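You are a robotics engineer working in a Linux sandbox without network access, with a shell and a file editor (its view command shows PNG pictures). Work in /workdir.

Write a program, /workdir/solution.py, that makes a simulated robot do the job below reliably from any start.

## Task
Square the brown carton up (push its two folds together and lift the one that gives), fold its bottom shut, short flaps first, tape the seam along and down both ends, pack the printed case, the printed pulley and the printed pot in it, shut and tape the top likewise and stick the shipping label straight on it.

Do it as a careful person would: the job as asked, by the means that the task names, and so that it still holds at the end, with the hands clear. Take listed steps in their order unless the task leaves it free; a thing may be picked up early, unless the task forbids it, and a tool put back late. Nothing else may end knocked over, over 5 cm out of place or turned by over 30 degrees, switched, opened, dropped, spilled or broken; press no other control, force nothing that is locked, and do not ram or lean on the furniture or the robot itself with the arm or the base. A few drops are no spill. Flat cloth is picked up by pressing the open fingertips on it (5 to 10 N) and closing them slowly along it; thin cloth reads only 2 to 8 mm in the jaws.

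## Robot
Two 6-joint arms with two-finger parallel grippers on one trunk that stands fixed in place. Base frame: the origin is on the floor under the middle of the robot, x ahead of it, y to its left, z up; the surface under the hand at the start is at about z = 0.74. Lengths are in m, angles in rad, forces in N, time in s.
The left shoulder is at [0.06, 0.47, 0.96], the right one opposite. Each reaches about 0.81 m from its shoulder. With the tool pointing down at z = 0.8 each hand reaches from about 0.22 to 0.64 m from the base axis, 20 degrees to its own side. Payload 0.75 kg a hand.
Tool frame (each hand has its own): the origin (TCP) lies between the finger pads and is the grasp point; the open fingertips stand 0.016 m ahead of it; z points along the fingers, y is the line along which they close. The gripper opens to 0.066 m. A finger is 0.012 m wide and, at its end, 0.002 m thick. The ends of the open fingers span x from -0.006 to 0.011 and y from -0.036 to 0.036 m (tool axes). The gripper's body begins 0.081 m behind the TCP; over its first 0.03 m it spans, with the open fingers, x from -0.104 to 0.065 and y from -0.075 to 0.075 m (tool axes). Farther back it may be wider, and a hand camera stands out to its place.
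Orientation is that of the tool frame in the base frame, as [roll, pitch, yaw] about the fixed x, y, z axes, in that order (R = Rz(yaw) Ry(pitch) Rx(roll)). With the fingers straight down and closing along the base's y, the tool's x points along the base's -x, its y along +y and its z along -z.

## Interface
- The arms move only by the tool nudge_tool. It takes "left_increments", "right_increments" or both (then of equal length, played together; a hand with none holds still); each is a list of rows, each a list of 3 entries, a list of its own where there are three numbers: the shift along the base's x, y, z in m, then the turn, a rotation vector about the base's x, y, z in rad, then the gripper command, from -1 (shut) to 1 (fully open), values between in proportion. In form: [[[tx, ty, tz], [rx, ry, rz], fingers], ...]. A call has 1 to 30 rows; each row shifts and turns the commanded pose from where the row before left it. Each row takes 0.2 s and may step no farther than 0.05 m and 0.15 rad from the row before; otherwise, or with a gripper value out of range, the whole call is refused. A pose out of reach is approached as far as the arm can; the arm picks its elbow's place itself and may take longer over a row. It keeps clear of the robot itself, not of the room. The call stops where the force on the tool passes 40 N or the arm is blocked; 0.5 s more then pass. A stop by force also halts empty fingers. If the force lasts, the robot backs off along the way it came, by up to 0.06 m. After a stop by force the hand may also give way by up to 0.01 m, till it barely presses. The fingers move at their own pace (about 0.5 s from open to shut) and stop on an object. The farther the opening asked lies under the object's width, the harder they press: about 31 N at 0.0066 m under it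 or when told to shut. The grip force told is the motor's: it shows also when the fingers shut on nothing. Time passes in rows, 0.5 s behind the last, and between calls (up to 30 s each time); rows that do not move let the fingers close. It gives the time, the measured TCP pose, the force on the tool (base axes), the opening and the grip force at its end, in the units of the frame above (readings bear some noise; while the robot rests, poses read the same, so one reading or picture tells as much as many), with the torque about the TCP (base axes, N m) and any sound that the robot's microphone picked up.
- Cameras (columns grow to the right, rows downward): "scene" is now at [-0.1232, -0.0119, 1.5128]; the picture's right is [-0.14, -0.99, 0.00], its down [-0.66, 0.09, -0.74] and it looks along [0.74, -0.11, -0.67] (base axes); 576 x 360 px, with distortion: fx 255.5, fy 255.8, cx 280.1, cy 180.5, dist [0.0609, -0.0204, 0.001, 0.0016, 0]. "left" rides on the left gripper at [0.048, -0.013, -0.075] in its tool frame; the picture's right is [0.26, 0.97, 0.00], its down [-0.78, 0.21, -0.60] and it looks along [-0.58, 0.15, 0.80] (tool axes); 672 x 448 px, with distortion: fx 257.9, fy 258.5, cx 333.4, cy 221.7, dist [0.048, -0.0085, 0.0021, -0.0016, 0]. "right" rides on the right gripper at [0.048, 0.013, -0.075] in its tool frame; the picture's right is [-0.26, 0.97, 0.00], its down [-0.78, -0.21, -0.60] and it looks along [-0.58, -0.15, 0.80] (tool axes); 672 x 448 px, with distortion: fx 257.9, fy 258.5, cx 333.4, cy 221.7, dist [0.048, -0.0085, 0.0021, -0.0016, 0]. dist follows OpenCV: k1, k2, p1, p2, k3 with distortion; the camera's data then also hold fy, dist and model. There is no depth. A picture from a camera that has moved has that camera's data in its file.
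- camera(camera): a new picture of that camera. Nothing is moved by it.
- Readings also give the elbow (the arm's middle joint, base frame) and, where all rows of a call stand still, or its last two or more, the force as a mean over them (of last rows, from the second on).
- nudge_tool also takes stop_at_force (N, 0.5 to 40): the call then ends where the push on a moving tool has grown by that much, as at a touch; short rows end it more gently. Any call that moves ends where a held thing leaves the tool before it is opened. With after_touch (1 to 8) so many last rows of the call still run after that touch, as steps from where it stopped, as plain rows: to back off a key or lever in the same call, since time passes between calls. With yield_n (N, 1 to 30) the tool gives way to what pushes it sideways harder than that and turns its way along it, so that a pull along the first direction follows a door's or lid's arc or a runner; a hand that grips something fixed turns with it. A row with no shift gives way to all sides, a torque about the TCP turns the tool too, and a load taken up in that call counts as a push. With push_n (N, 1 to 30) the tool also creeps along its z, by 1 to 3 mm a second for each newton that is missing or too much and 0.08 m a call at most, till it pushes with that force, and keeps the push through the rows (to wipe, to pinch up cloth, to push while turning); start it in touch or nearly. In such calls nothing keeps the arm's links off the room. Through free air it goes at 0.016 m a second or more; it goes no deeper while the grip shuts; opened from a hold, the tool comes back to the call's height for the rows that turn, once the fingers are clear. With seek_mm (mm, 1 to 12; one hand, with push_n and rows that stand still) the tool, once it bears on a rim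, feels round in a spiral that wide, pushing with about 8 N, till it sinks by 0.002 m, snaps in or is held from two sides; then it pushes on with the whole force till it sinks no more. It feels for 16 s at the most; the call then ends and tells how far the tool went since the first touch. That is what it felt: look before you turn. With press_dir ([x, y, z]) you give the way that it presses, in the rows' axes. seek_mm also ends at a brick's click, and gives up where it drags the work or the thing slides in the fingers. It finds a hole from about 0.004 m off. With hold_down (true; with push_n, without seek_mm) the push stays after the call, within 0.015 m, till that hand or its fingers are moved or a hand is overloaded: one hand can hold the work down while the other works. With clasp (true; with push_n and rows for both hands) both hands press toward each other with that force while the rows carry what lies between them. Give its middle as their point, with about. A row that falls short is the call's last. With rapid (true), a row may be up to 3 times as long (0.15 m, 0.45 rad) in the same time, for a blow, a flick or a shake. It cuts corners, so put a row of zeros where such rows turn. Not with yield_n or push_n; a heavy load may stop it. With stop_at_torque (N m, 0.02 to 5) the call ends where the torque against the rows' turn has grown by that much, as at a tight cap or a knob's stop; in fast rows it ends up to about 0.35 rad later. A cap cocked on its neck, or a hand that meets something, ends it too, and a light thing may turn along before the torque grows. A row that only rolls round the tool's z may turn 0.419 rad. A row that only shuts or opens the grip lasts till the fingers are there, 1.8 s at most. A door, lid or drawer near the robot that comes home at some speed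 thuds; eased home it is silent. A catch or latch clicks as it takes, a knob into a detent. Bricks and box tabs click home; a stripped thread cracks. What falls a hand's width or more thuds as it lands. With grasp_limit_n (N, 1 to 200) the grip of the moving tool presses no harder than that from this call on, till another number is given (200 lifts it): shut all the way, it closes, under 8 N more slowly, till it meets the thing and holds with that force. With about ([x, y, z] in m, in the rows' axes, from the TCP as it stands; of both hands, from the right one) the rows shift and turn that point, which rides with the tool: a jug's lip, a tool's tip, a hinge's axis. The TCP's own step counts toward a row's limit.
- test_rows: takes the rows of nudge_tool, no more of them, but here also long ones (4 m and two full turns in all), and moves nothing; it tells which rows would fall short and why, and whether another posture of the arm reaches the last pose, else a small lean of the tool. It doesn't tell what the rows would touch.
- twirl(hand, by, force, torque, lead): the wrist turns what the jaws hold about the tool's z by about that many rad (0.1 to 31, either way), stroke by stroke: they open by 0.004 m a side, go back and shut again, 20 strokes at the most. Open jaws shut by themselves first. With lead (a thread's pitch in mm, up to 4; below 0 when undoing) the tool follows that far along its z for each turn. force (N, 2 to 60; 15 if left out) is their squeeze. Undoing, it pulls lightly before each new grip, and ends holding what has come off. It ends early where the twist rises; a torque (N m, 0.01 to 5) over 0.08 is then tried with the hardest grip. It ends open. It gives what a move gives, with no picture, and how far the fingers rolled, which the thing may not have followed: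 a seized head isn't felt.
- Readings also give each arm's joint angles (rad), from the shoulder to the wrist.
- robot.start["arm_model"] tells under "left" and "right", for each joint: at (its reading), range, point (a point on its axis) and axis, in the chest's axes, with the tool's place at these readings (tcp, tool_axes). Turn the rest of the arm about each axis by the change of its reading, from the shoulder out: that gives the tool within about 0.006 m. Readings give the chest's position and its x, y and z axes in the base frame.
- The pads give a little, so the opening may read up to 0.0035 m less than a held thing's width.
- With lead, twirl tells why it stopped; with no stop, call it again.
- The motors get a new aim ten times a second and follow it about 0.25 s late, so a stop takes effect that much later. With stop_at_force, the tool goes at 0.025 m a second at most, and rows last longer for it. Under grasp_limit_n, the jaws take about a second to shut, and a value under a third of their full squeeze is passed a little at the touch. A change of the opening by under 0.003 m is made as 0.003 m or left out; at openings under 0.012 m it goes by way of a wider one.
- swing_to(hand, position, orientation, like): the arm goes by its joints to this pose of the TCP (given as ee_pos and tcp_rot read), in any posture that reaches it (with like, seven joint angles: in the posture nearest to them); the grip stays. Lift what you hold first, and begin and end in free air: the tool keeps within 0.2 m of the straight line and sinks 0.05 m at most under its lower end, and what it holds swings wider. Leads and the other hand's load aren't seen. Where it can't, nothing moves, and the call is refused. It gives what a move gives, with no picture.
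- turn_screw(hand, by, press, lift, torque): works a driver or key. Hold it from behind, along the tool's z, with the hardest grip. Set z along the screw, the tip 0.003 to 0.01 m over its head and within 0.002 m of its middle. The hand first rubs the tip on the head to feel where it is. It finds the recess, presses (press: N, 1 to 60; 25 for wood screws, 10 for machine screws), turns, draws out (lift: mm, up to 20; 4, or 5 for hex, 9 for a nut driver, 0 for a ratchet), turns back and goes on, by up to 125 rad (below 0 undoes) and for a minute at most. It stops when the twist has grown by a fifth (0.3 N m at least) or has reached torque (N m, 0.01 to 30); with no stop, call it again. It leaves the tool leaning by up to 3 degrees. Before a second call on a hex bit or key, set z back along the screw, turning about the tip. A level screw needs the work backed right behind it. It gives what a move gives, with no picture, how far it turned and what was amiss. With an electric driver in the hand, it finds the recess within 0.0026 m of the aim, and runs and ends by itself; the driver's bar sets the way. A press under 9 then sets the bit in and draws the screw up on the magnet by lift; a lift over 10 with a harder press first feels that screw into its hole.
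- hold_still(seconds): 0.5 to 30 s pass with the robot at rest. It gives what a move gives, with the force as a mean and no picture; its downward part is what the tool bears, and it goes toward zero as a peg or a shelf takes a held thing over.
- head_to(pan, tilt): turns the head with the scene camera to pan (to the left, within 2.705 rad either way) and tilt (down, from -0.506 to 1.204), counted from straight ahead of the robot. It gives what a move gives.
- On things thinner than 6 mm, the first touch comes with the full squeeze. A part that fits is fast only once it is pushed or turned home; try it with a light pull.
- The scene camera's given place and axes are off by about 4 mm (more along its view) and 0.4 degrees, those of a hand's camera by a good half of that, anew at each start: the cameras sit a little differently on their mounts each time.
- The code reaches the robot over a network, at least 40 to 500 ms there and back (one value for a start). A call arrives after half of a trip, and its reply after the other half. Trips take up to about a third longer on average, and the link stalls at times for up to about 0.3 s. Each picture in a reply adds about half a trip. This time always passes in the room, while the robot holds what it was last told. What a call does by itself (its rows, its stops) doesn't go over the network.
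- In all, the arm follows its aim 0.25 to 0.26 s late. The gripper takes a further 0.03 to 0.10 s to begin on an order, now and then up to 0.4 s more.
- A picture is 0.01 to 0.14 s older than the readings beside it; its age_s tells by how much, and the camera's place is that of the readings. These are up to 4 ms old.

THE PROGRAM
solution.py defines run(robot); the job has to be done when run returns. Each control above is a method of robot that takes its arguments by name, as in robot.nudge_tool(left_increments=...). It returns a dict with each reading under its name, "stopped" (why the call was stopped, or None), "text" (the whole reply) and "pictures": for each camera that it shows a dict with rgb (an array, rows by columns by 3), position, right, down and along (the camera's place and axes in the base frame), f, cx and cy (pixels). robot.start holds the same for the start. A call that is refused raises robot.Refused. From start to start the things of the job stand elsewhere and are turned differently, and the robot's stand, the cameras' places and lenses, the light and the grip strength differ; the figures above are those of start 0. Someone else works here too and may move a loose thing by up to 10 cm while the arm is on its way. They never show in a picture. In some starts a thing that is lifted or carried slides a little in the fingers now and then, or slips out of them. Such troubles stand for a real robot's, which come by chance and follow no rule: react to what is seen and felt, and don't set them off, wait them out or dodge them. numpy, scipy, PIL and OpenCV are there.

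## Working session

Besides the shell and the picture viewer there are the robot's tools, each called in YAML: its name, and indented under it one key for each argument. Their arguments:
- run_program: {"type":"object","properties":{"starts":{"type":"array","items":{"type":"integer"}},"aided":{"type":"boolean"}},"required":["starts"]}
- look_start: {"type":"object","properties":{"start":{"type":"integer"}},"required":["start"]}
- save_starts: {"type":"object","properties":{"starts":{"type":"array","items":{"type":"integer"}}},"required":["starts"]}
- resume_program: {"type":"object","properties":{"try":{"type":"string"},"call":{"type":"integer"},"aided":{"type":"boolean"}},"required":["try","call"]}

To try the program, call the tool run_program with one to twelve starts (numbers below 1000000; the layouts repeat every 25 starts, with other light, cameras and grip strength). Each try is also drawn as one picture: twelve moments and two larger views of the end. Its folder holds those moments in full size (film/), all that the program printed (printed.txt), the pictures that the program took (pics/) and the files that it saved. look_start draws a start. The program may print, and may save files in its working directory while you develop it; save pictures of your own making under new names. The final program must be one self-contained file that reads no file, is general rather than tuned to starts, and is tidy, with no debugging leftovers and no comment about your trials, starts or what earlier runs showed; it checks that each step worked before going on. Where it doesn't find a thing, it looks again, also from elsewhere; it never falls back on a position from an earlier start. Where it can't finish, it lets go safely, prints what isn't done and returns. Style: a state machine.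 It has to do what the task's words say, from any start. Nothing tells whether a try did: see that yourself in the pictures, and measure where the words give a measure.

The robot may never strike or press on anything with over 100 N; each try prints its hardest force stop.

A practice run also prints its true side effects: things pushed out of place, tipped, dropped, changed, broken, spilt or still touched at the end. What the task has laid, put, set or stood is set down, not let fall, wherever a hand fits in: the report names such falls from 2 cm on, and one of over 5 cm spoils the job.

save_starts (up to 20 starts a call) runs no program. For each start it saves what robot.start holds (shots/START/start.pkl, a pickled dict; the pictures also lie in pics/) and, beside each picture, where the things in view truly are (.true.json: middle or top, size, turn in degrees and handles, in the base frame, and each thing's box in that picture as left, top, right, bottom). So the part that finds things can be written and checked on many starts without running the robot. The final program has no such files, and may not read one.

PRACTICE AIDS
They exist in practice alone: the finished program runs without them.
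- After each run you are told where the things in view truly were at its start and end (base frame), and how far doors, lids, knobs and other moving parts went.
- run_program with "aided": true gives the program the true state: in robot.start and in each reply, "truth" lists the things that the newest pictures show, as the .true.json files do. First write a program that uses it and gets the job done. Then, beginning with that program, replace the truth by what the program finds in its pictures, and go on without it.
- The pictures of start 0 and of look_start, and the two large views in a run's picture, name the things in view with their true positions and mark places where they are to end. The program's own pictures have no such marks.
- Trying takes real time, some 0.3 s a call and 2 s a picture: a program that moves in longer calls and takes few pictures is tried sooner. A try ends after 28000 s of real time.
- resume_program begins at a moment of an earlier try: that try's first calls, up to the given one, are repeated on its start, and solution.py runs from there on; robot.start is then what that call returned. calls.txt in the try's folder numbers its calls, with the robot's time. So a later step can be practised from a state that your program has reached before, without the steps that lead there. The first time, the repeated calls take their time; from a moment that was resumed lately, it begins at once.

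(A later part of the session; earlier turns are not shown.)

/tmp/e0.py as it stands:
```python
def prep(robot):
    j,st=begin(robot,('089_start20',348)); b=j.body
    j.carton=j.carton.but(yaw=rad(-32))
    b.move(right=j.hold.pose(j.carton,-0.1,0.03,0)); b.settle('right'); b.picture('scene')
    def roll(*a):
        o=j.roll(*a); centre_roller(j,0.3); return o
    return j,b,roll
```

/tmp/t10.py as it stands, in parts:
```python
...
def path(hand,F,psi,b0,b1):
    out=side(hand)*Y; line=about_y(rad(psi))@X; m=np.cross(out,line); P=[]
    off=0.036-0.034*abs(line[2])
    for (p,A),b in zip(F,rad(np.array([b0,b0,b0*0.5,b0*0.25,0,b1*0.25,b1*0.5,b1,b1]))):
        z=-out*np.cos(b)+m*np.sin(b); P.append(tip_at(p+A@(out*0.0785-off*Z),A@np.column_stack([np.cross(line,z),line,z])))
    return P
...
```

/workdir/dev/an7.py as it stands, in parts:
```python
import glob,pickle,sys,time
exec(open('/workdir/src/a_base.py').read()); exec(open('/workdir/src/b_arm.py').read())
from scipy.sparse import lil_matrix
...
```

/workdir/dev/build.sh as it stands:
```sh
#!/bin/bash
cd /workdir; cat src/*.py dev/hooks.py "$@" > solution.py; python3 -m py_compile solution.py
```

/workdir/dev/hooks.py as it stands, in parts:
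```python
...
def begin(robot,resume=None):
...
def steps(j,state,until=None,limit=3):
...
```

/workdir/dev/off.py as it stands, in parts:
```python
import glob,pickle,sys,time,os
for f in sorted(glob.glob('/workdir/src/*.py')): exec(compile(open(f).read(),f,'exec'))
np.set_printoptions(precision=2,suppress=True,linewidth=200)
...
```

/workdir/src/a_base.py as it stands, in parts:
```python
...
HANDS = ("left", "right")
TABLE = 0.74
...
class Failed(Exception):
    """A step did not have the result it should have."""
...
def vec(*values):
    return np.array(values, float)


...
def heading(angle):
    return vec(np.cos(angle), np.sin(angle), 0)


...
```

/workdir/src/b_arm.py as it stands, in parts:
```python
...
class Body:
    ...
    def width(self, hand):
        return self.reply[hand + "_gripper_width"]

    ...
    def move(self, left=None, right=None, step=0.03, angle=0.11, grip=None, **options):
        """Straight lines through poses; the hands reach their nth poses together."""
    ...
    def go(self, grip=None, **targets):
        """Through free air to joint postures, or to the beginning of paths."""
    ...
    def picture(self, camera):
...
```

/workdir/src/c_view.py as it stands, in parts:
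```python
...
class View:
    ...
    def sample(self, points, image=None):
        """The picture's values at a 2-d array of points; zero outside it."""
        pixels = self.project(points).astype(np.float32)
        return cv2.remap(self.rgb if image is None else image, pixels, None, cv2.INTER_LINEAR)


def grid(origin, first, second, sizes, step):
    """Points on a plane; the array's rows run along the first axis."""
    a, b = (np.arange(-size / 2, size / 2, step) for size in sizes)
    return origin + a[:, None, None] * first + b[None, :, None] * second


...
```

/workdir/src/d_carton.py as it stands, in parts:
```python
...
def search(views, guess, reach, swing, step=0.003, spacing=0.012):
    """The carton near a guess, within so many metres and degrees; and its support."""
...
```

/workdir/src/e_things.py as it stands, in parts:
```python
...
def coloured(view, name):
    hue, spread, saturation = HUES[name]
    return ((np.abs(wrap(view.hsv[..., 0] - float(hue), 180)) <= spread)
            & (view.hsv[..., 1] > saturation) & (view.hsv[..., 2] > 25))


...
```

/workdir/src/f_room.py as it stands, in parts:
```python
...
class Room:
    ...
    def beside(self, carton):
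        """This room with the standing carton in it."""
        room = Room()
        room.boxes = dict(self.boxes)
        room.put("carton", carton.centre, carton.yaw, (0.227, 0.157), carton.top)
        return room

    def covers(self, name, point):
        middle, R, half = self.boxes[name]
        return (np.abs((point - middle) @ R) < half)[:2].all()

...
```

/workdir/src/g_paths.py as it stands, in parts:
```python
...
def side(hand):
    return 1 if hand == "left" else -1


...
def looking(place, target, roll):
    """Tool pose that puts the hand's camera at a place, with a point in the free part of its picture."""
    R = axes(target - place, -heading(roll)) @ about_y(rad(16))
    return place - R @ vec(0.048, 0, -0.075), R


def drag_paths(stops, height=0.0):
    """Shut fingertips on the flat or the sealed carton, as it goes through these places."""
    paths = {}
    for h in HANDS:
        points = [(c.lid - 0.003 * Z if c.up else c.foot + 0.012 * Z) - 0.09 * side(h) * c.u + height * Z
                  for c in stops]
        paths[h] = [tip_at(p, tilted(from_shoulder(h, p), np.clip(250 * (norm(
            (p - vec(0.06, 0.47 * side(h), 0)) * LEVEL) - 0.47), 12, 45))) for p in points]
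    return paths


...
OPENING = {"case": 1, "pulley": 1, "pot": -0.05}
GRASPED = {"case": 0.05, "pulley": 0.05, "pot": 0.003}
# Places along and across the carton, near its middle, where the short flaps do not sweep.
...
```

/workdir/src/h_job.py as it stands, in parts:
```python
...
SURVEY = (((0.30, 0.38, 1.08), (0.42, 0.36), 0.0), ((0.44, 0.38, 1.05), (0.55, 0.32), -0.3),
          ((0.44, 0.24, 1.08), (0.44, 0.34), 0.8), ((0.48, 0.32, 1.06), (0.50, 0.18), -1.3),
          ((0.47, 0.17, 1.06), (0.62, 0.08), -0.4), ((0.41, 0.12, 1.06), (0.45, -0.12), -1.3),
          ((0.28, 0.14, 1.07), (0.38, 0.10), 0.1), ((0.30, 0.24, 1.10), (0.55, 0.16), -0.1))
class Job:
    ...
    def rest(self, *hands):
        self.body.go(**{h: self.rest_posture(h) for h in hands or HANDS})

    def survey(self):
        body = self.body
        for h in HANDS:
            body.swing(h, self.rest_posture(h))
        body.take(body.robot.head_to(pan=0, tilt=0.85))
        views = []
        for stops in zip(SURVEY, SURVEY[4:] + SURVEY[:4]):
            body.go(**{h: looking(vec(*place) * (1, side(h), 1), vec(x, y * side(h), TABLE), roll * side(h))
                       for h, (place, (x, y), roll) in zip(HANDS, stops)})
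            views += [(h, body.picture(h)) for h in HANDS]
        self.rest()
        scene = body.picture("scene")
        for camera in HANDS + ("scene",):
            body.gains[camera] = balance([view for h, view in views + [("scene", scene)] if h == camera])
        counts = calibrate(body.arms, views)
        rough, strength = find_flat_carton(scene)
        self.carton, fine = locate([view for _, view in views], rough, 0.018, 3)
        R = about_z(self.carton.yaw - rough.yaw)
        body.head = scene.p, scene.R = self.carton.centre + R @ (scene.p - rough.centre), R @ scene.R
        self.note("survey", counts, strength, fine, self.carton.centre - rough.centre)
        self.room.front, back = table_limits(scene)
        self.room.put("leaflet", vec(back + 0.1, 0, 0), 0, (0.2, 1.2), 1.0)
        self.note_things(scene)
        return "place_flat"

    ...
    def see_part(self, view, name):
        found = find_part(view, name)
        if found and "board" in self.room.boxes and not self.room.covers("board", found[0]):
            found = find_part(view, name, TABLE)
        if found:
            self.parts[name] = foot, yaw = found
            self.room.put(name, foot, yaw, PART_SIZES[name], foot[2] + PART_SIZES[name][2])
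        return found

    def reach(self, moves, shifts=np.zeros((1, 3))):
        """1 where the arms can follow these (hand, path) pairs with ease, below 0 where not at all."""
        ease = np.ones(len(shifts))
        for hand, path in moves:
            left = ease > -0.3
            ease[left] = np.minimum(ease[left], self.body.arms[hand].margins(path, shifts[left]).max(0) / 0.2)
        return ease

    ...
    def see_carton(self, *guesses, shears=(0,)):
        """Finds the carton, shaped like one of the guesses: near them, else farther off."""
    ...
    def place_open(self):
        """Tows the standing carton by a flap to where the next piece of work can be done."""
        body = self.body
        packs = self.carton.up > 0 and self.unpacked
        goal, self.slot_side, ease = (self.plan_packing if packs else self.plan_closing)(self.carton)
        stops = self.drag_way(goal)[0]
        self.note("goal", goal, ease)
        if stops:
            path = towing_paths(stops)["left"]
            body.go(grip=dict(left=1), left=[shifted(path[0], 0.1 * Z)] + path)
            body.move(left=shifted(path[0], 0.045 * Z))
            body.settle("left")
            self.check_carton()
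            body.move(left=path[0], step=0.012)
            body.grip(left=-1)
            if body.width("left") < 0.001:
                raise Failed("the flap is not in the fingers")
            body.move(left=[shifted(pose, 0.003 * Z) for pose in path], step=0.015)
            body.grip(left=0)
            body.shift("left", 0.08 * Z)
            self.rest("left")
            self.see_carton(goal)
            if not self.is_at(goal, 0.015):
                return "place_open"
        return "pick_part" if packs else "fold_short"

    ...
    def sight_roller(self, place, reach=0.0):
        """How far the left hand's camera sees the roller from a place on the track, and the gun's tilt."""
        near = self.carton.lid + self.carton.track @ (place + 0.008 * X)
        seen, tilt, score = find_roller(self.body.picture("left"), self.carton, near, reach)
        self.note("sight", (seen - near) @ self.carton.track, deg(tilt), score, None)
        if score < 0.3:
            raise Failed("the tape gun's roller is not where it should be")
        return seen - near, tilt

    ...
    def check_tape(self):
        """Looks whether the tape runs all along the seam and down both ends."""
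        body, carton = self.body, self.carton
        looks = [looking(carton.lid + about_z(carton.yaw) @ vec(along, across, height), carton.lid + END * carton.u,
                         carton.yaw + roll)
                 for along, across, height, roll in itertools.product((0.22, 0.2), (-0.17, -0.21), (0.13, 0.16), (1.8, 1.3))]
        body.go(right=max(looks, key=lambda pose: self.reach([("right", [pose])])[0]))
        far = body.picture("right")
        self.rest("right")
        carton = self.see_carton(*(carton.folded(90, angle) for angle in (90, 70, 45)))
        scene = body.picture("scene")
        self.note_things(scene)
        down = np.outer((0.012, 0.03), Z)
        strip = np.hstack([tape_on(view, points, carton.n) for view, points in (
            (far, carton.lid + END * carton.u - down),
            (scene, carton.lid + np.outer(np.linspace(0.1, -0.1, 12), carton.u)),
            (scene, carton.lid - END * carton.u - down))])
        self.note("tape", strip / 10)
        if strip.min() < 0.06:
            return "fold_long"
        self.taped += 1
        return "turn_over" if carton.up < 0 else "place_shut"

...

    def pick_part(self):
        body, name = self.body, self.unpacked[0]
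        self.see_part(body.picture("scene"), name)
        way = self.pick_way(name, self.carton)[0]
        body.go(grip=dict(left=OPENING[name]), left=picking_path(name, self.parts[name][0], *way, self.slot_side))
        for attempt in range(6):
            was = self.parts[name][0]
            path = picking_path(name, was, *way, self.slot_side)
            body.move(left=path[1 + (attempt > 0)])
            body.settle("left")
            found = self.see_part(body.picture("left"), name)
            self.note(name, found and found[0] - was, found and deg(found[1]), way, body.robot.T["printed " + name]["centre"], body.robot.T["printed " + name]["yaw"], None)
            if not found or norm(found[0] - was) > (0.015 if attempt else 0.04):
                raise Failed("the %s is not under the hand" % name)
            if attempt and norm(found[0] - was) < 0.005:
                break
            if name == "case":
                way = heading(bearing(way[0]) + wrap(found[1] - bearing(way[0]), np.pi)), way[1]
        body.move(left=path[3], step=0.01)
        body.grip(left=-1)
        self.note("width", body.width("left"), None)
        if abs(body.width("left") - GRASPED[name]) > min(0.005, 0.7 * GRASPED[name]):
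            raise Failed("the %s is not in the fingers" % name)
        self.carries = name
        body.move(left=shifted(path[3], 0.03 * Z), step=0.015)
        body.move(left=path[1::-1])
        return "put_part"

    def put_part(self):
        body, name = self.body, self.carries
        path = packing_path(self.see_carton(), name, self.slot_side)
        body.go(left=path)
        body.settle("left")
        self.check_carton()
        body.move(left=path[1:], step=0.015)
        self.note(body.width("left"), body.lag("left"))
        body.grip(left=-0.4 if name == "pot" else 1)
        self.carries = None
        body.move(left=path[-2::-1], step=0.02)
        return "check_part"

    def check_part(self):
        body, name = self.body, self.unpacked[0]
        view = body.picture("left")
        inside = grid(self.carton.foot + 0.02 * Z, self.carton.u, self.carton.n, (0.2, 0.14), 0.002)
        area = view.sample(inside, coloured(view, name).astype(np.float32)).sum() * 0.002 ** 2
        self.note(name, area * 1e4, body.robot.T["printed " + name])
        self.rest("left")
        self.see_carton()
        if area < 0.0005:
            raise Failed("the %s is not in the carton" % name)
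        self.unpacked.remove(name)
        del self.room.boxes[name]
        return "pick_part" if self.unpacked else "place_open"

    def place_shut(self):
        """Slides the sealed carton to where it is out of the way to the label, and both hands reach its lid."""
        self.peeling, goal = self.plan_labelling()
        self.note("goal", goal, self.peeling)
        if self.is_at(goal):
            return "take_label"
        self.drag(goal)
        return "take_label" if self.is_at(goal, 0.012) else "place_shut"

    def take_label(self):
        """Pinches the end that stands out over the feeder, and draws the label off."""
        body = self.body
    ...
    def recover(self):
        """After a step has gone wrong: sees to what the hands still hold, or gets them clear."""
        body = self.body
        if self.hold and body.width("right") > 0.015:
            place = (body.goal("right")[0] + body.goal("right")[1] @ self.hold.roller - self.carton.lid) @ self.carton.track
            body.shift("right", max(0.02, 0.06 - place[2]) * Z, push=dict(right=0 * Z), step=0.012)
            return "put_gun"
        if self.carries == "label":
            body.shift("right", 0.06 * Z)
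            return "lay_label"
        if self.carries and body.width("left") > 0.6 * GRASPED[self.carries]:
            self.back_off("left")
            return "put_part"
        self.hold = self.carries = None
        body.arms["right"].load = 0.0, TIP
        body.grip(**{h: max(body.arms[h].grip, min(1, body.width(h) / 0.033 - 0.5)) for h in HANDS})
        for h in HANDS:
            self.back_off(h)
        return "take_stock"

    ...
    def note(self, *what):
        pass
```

resume_program:
  try: "runs/086_start20"
  call: 222
  aided: true

```text
start 20: the program ran to its end; ended at 515 s after 84 calls; force stops 0; side effects: none; picture: runs/102_start20/film.png
truly, at the start (base frame, m): brown carton middle [0.434, -0.011, 0.742], turned -108.0 degrees; printed case middle [0.376, 0.247, 0.763], turned -36.0 degrees; brown carton inside top [0.392, 0.003, 0.818], turned -108.0 degrees; printed pulley middle [0.439, 0.317, 0.764], turned -42.0 degrees; printed pot middle [0.502, 0.388, 0.769], turned -42.0 degrees; shipping label middle [0.613, -0.273, 0.815], turned -68.0 degrees; red tape gun middle [0.444, -0.451, 0.769], turned 0.0 degrees; parts board middle [0.439, 0.317, 0.744], turned -42.0 degrees; brown carton left bottom flap middle [0.364, 0.049, 0.748], turned to 0.0 degrees (shut 90.0, open 0.0); brown carton front bottom flap middle [0.35, 0.016, 0.742], turned to 0.0 degrees (shut 90.0, open 0.0); brown carton left wall middle [0.445, 0.022, 0.748], turned to 2.0 degrees (shut 90.0, open 0.0); brown carton left top flap middle [0.526, -0.004, 0.748], turned to 0.0 degrees (shut 90.0, open 0.0); brown carton front top flap middle [0.519, -0.038, 0.742], turned to 0.0 degrees (shut 90.0, open 0.0); brown carton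 back bottom flap middle [0.304, -0.126, 0.751], turned to 0.0 degrees (shut 90.0, open 0.0)
truly, at the end (base frame, m): brown carton middle [0.325, -0.038, 0.792], turned 156.0 degrees; printed case middle [0.368, 0.06, 0.758], turned 67.0 degrees; brown carton inside top [0.356, 0.032, 0.748], turned 156.0 degrees; printed pulley middle [0.315, 0.01, 0.762], turned -163.0 degrees; printed pot middle [0.502, 0.388, 0.769], turned -42.0 degrees; shipping label middle [0.613, -0.273, 0.815], turned -68.0 degrees; parts board middle [0.439, 0.317, 0.744], turned -42.0 degrees; brown carton back top flap middle [0.382, 0.103, 0.881], turned to 0.9 degrees (shut 90.0, open 0.0); brown carton back wall middle [0.383, 0.104, 0.792], turned to 92.2 degrees (shut 90.0, open 0.0); brown carton right top flap middle [0.252, 0.078, 0.877], turned to -0.0 degrees (shut 90.0, open 0.0); brown carton right wall middle [0.252, 0.079, 0.792], turned to 87.8 degrees (shut 90.0, open 0.0); brown carton left top flap middle [0.456, -0.013, 0.877], turned to -0.0 degrees (shut 90.0, open 0.0); brown carton left bottom flap middle [0.42, 0.001, 0.746], turned to 91.2 degrees (shut 90.0, open 0.0); brown carton left wall middle [0.456, -0.013, 0.792], turned to 87.8 degrees (shut 90.0, open 0.0); brown carton front bottom flap middle [0.341, -0.004, 0.742], turned to 90.3 degrees (shut 90.0, open 0.0); brown carton front top flap middle [0.325, -0.038, 0.881], turned to 1.0 degrees (shut 90.0, open 0.0)
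truly, parts that move: brown carton left bottom flap turns from 90 (shut) to 0 (open) degrees: 0 at the start, 0 to 91.5 on the way, 91.2 at the end; brown carton front bottom flap turns from 90 (shut) to 0 (open) degrees: 0 at the start, 0 to 90.4 on the way, 90.3 at the end; brown carton left wall turns from 90 (shut) to 0 (open) degrees: 2 at the start, 2 to 87.8 on the way, 87.8 at the end; brown carton left top flap turns from 90 (shut) to 0 (open) degrees: 0 at the start, 0 to 0 on the way, -0 at the end; brown carton front top flap turns from 90 (shut) to 0 (open) degrees: 0 at the start, 0 to 1 on the way, 1 at the end; brown carton back bottom flap turns from 90 (shut) to 0 (open) degrees: 0 at the start, 0 to 90.2 on the way, 90.2 at the end; brown carton back top flap turns from 90 (shut) to 0 (open) degrees: 0.9 at the start, 0.9 to 1.1 on the way, 0.9 at the end; brown carton right top flap turns from 90 (shut) to 0 (open) degrees: -0 at the start, -0 to -0 on the way, -0 at the end
  815] 1.02 None 
#223 goal C[361  30]y-26s88 1 
== #223 t=384 pick_part
#227 case [-2 -4  0] 146 (array([ 0.846, -0.532,  0.   ]), 15) [0.377, 0.25, 0.763] -33 None 
#229 case [0 0 0] 145 (array([ 0.827, -0.562,  0.   ]), 15) [0.377, 0.25, 0.763] -33 None 
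#231 width 0.0493 None 
== #233 t=400 put_part
#234 see C[361  30]y-26s88 0.51  T:[354  33 792] y156 s88 u_z-0.00 v_z1.00 B92/?/?/90
#238 check [-1  0  0] 1.55 0.465  T:[354  33 792] y156 s88 u_z-0.00 v_z1.00 B92/?/90/90
#239 0.0493 [ 4  0 10]  T:[354  33 792] y156 s88 u_z-0.00 v_z1.00 B92/?/90/90
== #241 t=415 check_part
#242 case 28.8 T[368  60 758]y67t0  T:[354  33 792] y156 s88 u_z0.00 v_z1.00 B?/90/90/90
#244 see C[361  30]y-26s88 0.505 
== #244 t=421 pick_part
#248 pulley [-3 -2  0] 101 (array([0.989, 0.145, 0.   ]), 25) [0.439, 0.317, 0.764] -42 None 
#251 pulley [-1  0  0] 112 (array([0.989, 0.145, 0.   ]), 25) [0.439, 0.317, 0.764] -42 None 
#253 width 0.0505 None 
== #255 t=436 put_part
#256 see C[361  30]y-26s88 0.498  T:[354  32 792] y156 s88 u_z-0.00 v_z1.00 B91/?/90/?
#259 check [1 0 0] 1.55 0.461  T:[354  32 792] y156 s88 u_z-0.00 v_z1.00 B91/?/90/?
#260 0.0506 [-1 -6  7]  T:[354  32 792] y156 s88 u_z-0.00 v_z1.00 B91/?/90/?
== #262 t=452 check_part
#263 pulley 4.3 T[315  10 762]y-163t6  T:[354  32 792] y156 s88 u_z0.00 v_z1.00 B91/90/90/?
#265 see C[361  30]y-25s88 0.504 
!! FAILED 265 check_part the pulley is not in the carton
== #265 t=457 recover
== #272 t=466 take_stock
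#273 feeder [ 621 -280  815] 0.952 None 
#274 see C[361  29]y-25s88 0.51 
== #274 t=466 place_open
#274 goal C[361  29]y-25s88 1 
== #274 t=466 pick_part
#279 pulley None None (array([0.99 , 0.138, 0.   ]), 25) [0.315, 0.01, 0.762] -163 None 
!! FAILED 279 pick_part the pulley is not under the hand
== #279 t=476 recover
== #286 t=486 take_stock
#287 feeder [ 621 -280  815] 0.95 None 
#288 see C[360  30]y-25s88 0.509 
== #288 t=486 place_open
#288 goal C[360  30]y-25s88 1 
== #288 t=486 pick_part
#293 pulley None None (array([0.99 , 0.138, 0.   ]), 25) [0.315, 0.01, 0.762] -163 None 
!! FAILED 293 pick_part the pulley is not under the hand
== #293 t=496 recover
== #300 t=506 take_stock
#301 feeder [ 621 -280  815] 0.974 None 
#302 see C[360  30]y-25s88 0.506 
== #302 t=506 place_open
#302 goal C[360  30]y-25s88 1 
== #302 t=506 pick_part
#306 pulley None None (array([0.99 , 0.138, 0.   ]), 25) [0.315, 0.01, 0.762] -163 None 
!! FAILED 306 pick_part the pulley is not under the hand
== #306 t=515 recover
GIVE UP recover
```

```bash
cd /workdir; cat > dev/ed.py <<'EOF'
import re
class Ed:
    def __init__(s,f): s.f='/workdir/src/'+f; s.s=open(s.f).read()
    def rep(s,a,b,n=1):
        assert s.s.count(a)==n,(s.s.count(a),a); s.s=s.s.replace(a,b); s.save()
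    def method(s,name,new):
        m=re.search(r'    def %s\(self.*?(?=\n    def |\n\n\n|\Z)'%name,s.s,re.S); assert m,name
        s.s=s.s[:m.start()]+new.rstrip('\n')+('\n' if m.group().endswith('\n') else '')+s.s[m.end():]; s.save()
    def func(s,name,new):
        m=re.search(r'^def %s\(.*?(?=\n\n\n|\Z)'%name,s.s,re.S|re.M); assert m,name
        s.s=s.s[:m.start()]+new.rstrip('\n')+('\n' if m.end()==len(s.s) else '')+s.s[m.end():]; s.save()
    def save(s): open(s.f,'w').write(s.s)
A,B,C,D,E,F,G,J=(Ed(f) for f in ('a_base.py','b_arm.py','c_view.py','d_carton.py','e_things.py','f_room.py','g_paths.py','h_job.py'))
EOF
python3 - <<'EOF'
exec(open('/workdir/dev/ed.py').read())
J.rep('''        body, name = self.body, self.unpacked[0]
        self.see_part(body.picture("scene"), name)
        way =''','''        body, name = self.body, self.unpacked[0]
        way =''')
J.rep('''        body.move(left=path[-2::-1], step=0.02)
        return "check_part"''','''        body.move(left=path[-2::-1], step=0.02)
        return "check_part"''')
J.method('check_part','''    def check_part(self):
        """Looks into the carton. If the part is not there, looks for it all round."""
        body, name, carton = self.body, self.unpacked[0], self.carton
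        body.go(left=self.easiest("left", [
            looking(carton.foot + 0.27 * Z - 0.03 * heading(carton.yaw + roll), carton.foot, carton.yaw + roll)
            for roll in (0, -0.5, -1.0, -1.5)]))
        view = body.picture("left")
        inside = grid(carton.foot + 0.02 * Z, carton.u, carton.n, (0.22, 0.15), 0.002)
        area = view.sample(inside, coloured(view, name).astype(np.float32)).sum() * 0.002 ** 2
        self.note(name, area * 1e4, body.robot.T["printed " + name])
        if area > 0.0005:
            self.unpacked.remove(name)
            self.room.boxes.pop(name, None)
            self.rest("left")
            self.see_carton()
            return "seek_part" if self.unpacked else "place_open"
        for stop in SURVEY:
            body.go(left=surveying("left", *stop))
            if self.see_part(body.picture("left"), name):
                return "pick_part"
        raise Failed("the %s is nowhere to be seen" % name)

    def easiest(self, hand, poses):
        return max(poses, key=lambda pose: self.reach([(hand, [pose])])[0])
''')
J.rep('''    def pick_part(self):''','''    def seek_part(self):
        return "pick_part" if self.see_part(self.body.picture("scene"), self.unpacked[0]) else "check_part"

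    def pick_part(self):''')
J.rep('''return "pick_part" if packs else''','''return "seek_part" if packs else''')
J.rep('''        if found:
            self.parts[name]''','''        if found and self.carton.up > 0 and self.room.beside(self.carton).covers("carton", found[0]):
            return None
        if found:
            self.parts[name]''')
J.rep('''            body.go(**{h: looking(vec(*place) * (1, side(h), 1), vec(x, y * side(h), TABLE), roll * side(h))
                       for h, (place, (x, y), roll) in zip(HANDS, stops)})''','''            body.go(**{h: surveying(h, *stop) for h, stop in zip(HANDS, stops)})''')
J.rep('body.go(right=max(looks, key=lambda pose: self.reach([("right", [pose])])[0]))','body.go(right=self.easiest("right", looks))')
G.rep('''def drag_paths(''','''def surveying(hand, place, target, roll):
    mirror = vec(1, side(hand), 1)
    return looking(mirror * place, mirror * (*target, TABLE), roll * side(hand))


def drag_paths(''')
EOF
cat > /tmp/x.py <<'EOF'
def run(robot):
    j,st=begin(robot,('102_start20',262)); steps(j,st)
EOF
dev/build.sh /tmp/x.py
```

```text
(no output)
```

resume_program:
  try: "runs/102_start20"
  call: 262
  aided: true

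```text
start 20: the program ran to its end; ended at 885 s after 250 calls; force stops 0; side effects: none; picture: runs/103_start20/film.png
truly, at the start (base frame, m): brown carton middle [0.434, -0.011, 0.742], turned -108.0 degrees; printed case middle [0.376, 0.247, 0.763], turned -36.0 degrees; brown carton inside top [0.392, 0.003, 0.818], turned -108.0 degrees; printed pulley middle [0.439, 0.317, 0.764], turned -42.0 degrees; printed pot middle [0.502, 0.388, 0.769], turned -42.0 degrees; shipping label middle [0.613, -0.273, 0.815], turned -68.0 degrees; red tape gun middle [0.444, -0.451, 0.769], turned 0.0 degrees; parts board middle [0.439, 0.317, 0.744], turned -42.0 degrees; brown carton left bottom flap middle [0.364, 0.049, 0.748], turned to 0.0 degrees (shut 90.0, open 0.0); brown carton front bottom flap middle [0.35, 0.016, 0.742], turned to 0.0 degrees (shut 90.0, open 0.0); brown carton left wall middle [0.445, 0.022, 0.748], turned to 2.0 degrees (shut 90.0, open 0.0); brown carton left top flap middle [0.526, -0.004, 0.748], turned to 0.0 degrees (shut 90.0, open 0.0); brown carton front top flap middle [0.519, -0.038, 0.742], turned to 0.0 degrees (shut 90.0, open 0.0); brown carton back bottom flap middle [0.304, -0.126, 0.751], turned to 0.0 degrees (shut 90.0, open 0.0)
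truly, at the end (base frame, m): brown carton middle [0.408, -0.144, 0.792], turned 151.0 degrees; shipping label middle [0.413, -0.087, 0.845], turned -117.0 degrees; red tape gun middle [0.45, -0.442, 0.769], turned 10.0 degrees
truly, parts that move: brown carton left bottom flap turns from 90 (shut) to 0 (open) degrees: 0 at the start, 0 to 91.5 on the way, 89.8 at the end; brown carton front bottom flap turns from 90 (shut) to 0 (open) degrees: 0 at the start, 0 to 90.4 on the way, 90.1 at the end; brown carton left wall turns from 90 (shut) to 0 (open) degrees: 2 at the start, 2 to 87.9 on the way, 87.9 at the end; brown carton left top flap turns from 90 (shut) to 0 (open) degrees: 0 at the start, 0 to 172 on the way, 94.6 at the end; brown carton front top flap turns from 90 (shut) to 0 (open) degrees: 0 at the start, 0 to 90.5 on the way, 90.2 at the end; brown carton back bottom flap turns from 90 (shut) to 0 (open) degrees: 0 at the start, 0 to 90.2 on the way, 90.1 at the end; brown carton back top flap turns from 90 (shut) to 0 (open) degrees: 0.9 at the start, 0.9 to 90.5 on the way, 90.3 at the end; brown carton right top flap turns from 90 (shut) to 0 (open) degrees: -0 at the start, -1.3 to 172 on the way, 94.7 at the end
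side1 yaw1 piv40
#433 [70 12] at[66 -1 13] lack[-2  1  1] st-1 true[69  1 11] lean46 side2 yaw1 piv39 rip
#434 [80 12] at[78 -1 13] lack[0 1 1] st-1 true[82  2 11] lean46 side2 yaw2 piv40
#435 [90 12] at[89  1 12] lack[0 1 0] st-1 true[91  2 12] lean46 side2 yaw1 piv39 rip
#436 [97 12] at[97  1 13] lack[1 0 1] st-1 true[99  1 12] lean46 side2 yaw1 piv39
#437 [104  12] at[105   0  13] lack[0 1 1] st-1 true[108   0  11] lean46 side2 yaw1 piv40
#438 [111  12] at[127  -7  -9] lack[ -9   5 -12] st-1 true[139  -5 -17] lean39 side2 yaw-1 piv40
#439 [134 -24] at[134   4 -25] lack[0 2 0] st0 true[123   7 -15] lean50 side1 yaw-1 piv40
#440 [130 -24] at[132   3 -30] lack[-2  1  4] st0 true[124   5 -23] lean49 side1 yaw-1 piv40
#441 [126 -24] at[127   1 -28] lack[0 0 7] st0 true[125   3 -27] lean47 side0 yaw-2 piv40 rip
#442 [126 -22] at[122  -1 -19] lack[-2  1  5] st0 true[125  -4 -21] lean45 side-2 yaw-8 piv37
#443 [126 -14] at[122  -1 -16] lack[-3  1  6] st0 true[125  -4 -19] lean45 side-2 yaw-8 piv37 rip
#444 [126 -30] at[120   0 -24] lack[-4  2  2] st0 true[126  -5 -28] lean45 side-2 yaw-9 piv36
  #445>> heard: snap
#445 [126 -44] at[118   7 -28] lack[-6 -3 -7] st0 true[126  -4 -33] lean45 side-3 yaw-10 piv34 snap
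#446 [144 -44] at[137  -3 -52] lack[-3 -1 -2] st0 true[156 -10 -63] lean41 side-1 yaw-9 piv36
#448 off goal[144   0  92] read[145   2  88] true[165   4  80] lean26 side0 yaw-4 piv39 C[4 2]y0
== #448 t=749 put_gun
== #461 t=782 check_tape
#466 see C[431 -75]y-27s90 0.437 
#467 feeder [ 621 -280  815] 0.972 None 
#467 tape [22 17 26 26 26 26 25 25 25 25 25 25 24 24 30 25] 
== #467 t=795 place_shut
#467 goal C[450 -80]y-30s90 ((25, -1), 42) 
#472 check [-1 -3  0] 0.67 0.365  T:[430 -73 792] y152 s88 u_z0.00 v_z1.00 T95/95/90/90
#472 far [-1 -3  0] 0.403 0.368  T:[430 -73 792] y152 s88 u_z0.00 v_z1.00 T95/95/90/90
#477 see C[447 -79]y-29s90 0.435 
== #477 t=816 take_label
#480 label [ 617 -279  815] 21 0.718 0.334 T[ 613 -273  815]y-68t0 None 
#487 again [0 0 0] 0.333 None 
== #490 t=838 lay_label
#491 see C[448 -80]y-29s90 0.432  T:[447 -78 793] y152 s88 u_z0.00 v_z1.00 T95/95/90/90
#495 hangs [ -2   7 100] 1 0.351 T[418 -91 947]y-116t15 -28.5 None 
#498 check [-3  2  0] -0.211 0.397  T:[447 -78 793] y152 s88 u_z0.00 v_z1.00 T95/95/90/90
#498 far [-3  2  0] -0.0374 0.397  T:[447 -78 793] y152 s88 u_z0.00 v_z1.00 T95/95/90/90
== #506 t=872 smooth_label
#511 see C[444 -78]y-29s90 0.438 
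#512 label [-8 10  0] 1 0.586 T[413 -87 845]y-117t0 
== #512 t=884 None
```

```bash
cd /workdir; head -60 runs/103_start20/printed.txt | cut -c1-170
```

```text
#264 pulley 14.1 T[315  10 762]y-163t6  T:[354  33 792] y156 s88 u_z0.00 v_z1.00 B?/90/90/90
#266 see C[361  30]y-25s88 0.498 
== #266 t=460 seek_part
== #267 t=460 pick_part
#270 pot [0 0 0] 135 (array([0.943, 0.332, 0.   ]), 25) [0.502, 0.388, 0.769] -42 None 
#273 pot [-13 -26   0] 123 (array([0.943, 0.332, 0.   ]), 25) [0.487, 0.361, 0.769] -41 None 
!! FAILED 273 pick_part the pot is not under the hand
== #273 t=468 recover
== #280 t=478 take_stock
#281 feeder [ 621 -280  815] 0.951 None 
#282 see C[360  29]y-25s88 0.507 
== #282 t=478 place_open
#282 goal C[360  29]y-25s88 1 
== #282 t=478 seek_part
== #283 t=478 pick_part
#286 pot [1 0 0] 129 (array([0.963, 0.271, 0.   ]), 25) [0.487, 0.361, 0.769] -41 None 
#288 pot [1 1 0] 132 (array([0.963, 0.271, 0.   ]), 25) [0.487, 0.361, 0.769] -41 None 
#290 width 0.0056 None 
!! FAILED 290 pick_part the pot is not in the fingers
== #290 t=492 recover
== #297 t=503 take_stock
#298 feeder [ 621 -280  815] 0.972 None 
#299 see C[359  29]y-25s88 0.503 
== #299 t=503 place_open
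#299 goal C[359  29]y-25s88 1 
== #299 t=503 seek_part
== #300 t=503 pick_part
#306 pot [-1  1  0] 133 (array([0.96, 0.28, 0.  ]), 25) [0.498, 0.364, 0.769] -64 None 
#310 pot [0 1 0] 124 (array([0.96, 0.28, 0.  ]), 25) [0.498, 0.364, 0.769] -64 None 
#312 width 0.006 None 
!! FAILED 312 pick_part the pot is not in the fingers
== #312 t=522 recover
== #319 t=532 take_stock
#320 feeder [ 621 -280  815] 0.977 None 
#321 see C[360  29]y-25s88 0.505 
== #321 t=532 place_open
#321 goal C[360  29]y-25s88 1 
== #321 t=532 seek_part
== #322 t=532 pick_part
#325 pot [1 0 0] 132 (array([0.956, 0.292, 0.   ]), 25) [0.503, 0.368, 0.769] -73 None 
#327 pot [1 1 0] 127 (array([0.956, 0.292, 0.   ]), 25) [0.503, 0.368, 0.769] -73 None 
#329 width 0.0049 None 
== #331 t=549 put_part
#332 see C[360  29]y-25s88 0.502  T:[354  33 792] y156 s88 u_z-0.00 v_z1.00 B91/?/?/?
#334 check [-1  1  0] 0.23 0.464  T:[354  32 792] y156 s88 u_z-0.00 v_z1.00 B91/?/90/?
#335 0.0048 [4 0 0]  T:[354  32 792] y156 s88 u_z-0.00 v_z1.00 B91/?/90/?
== #337 t=563 check_part
#339 pot 20.8 T[367 -12 767]y143t8  T:[354  33 792] y156 s88 u_z0.00 v_z1.00 B?/90/90/90
#341 see C[359  28]y-25s88 0.491 
== #341 t=571 place_open
#341 goal C[440 -80]y-25s88 1 
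#344 check [0 1 0] -0.211 0.402  T:[354  33 792] y156 s88 u_z0.00 v_z1.00 B?/90/90/90
#351 see C[436 -77]y-27s88 0.488 
== #351 t=593 fold_short
#357 check [ 2 -5  0] 1.99 0.342  T:[432 -74 792] y154 s88 u_z-0.00 v_z1.00 B90/90/90/?
#357 far [ 0 -2  0] 2.17 0.344  T:[432 -74 792] y154 s88 u_z-0.00 v_z1.00 B90/90/90/?
#358 2 l:lag[-2  1  5] F[-10  19   1] r:lag[ 5 -6 12] F[-14 -12   2]  T:[432 -74 792] y154 s88 u_z0.00 v_z1.00 B90/90/90/? T24/24/1/1
#359 4 l:lag[ 3 -2  9] F[ 3 -6  9] r:lag[-1  3 12] F[2 0 7]  T:[432 -74 792] y154 s88 u_z0.00 v_z1.00 B90/90/90/90 T78/76/1/1
#360 6 l:lag[ 5 -1  8] F[ 3 -4  8] r:lag[-2  5 10] F[-10  -3   6]  T:[432 -74 792] y154 s88 u_z0.00 v_z1.00 B90/90/90/90 T118/120/1/1
#361 0.0074 0.0070 l:lag[2 0 3] F[ 3 -3  7] r:lag[4 0 8] F[-8 -4  4]  T:[431 -76 792] y153 s88 u_z-0.00 v_z1.00 B90/90/90/90 T172/172/1/1
```

View /workdir/runs/103_start20/film.png

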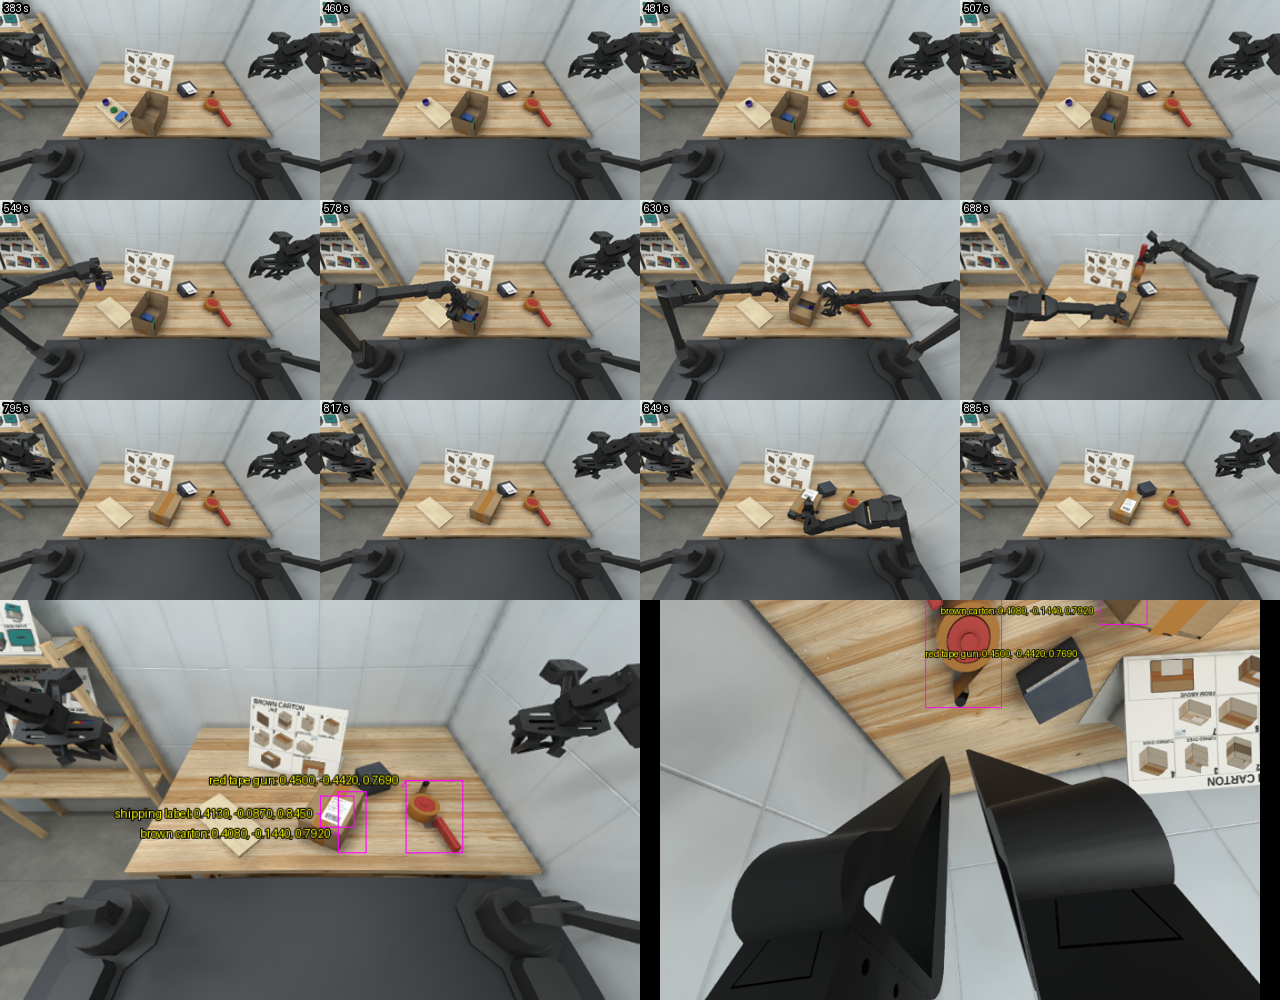

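```bash
cd /workdir; python3 - <<'EOF'
exec(open('/workdir/dev/ed.py').read())
G.rep('GRASPED = {"case": 0.05, "pulley": 0.05, "pot": 0.003}','GRASPED = {"case": (0.045, 0.056), "pulley": (0.044, 0.055), "pot": (0.002, 0.012)}')
J.rep('if abs(body.width("left") - GRASPED[name]) > min(0.005, 0.7 * GRASPED[name]):','if not GRASPED[name][0] < body.width("left") < GRASPED[name][1]:')
J.rep('> 0.6 * GRASPED[self.carries]','> 0.6 * GRASPED[self.carries][0]')
J.rep('''        if score < 0.3:
                self.carries''','''        if score < 0.2:
                self.carries''')
EOF
cat >> dev/hooks.py <<'EOF'
import builtins, traceback
def print(*a):
    s=' '.join(map(str,a))
    with open('log.txt','a') as f: f.write(s+'\n')
    if s.startswith(('!!','GIVE','Not done','END')): builtins.print(s[:160])
def full(robot,resume=None,until=None,limit=4,prep=None):
    j,st=begin(robot,resume)
    if prep: st=prep(j) or st
    try: print('END',steps(j,st,until,limit))
    except Exception: print('!! CRASH',traceback.format_exc()[-150:]); print(' ',traceback.format_exc())
EOF
cat > /tmp/x.py <<'EOF'
def run(robot):
    full(robot)
EOF
dev/build.sh /tmp/x.py
```

```text
(no output)
```

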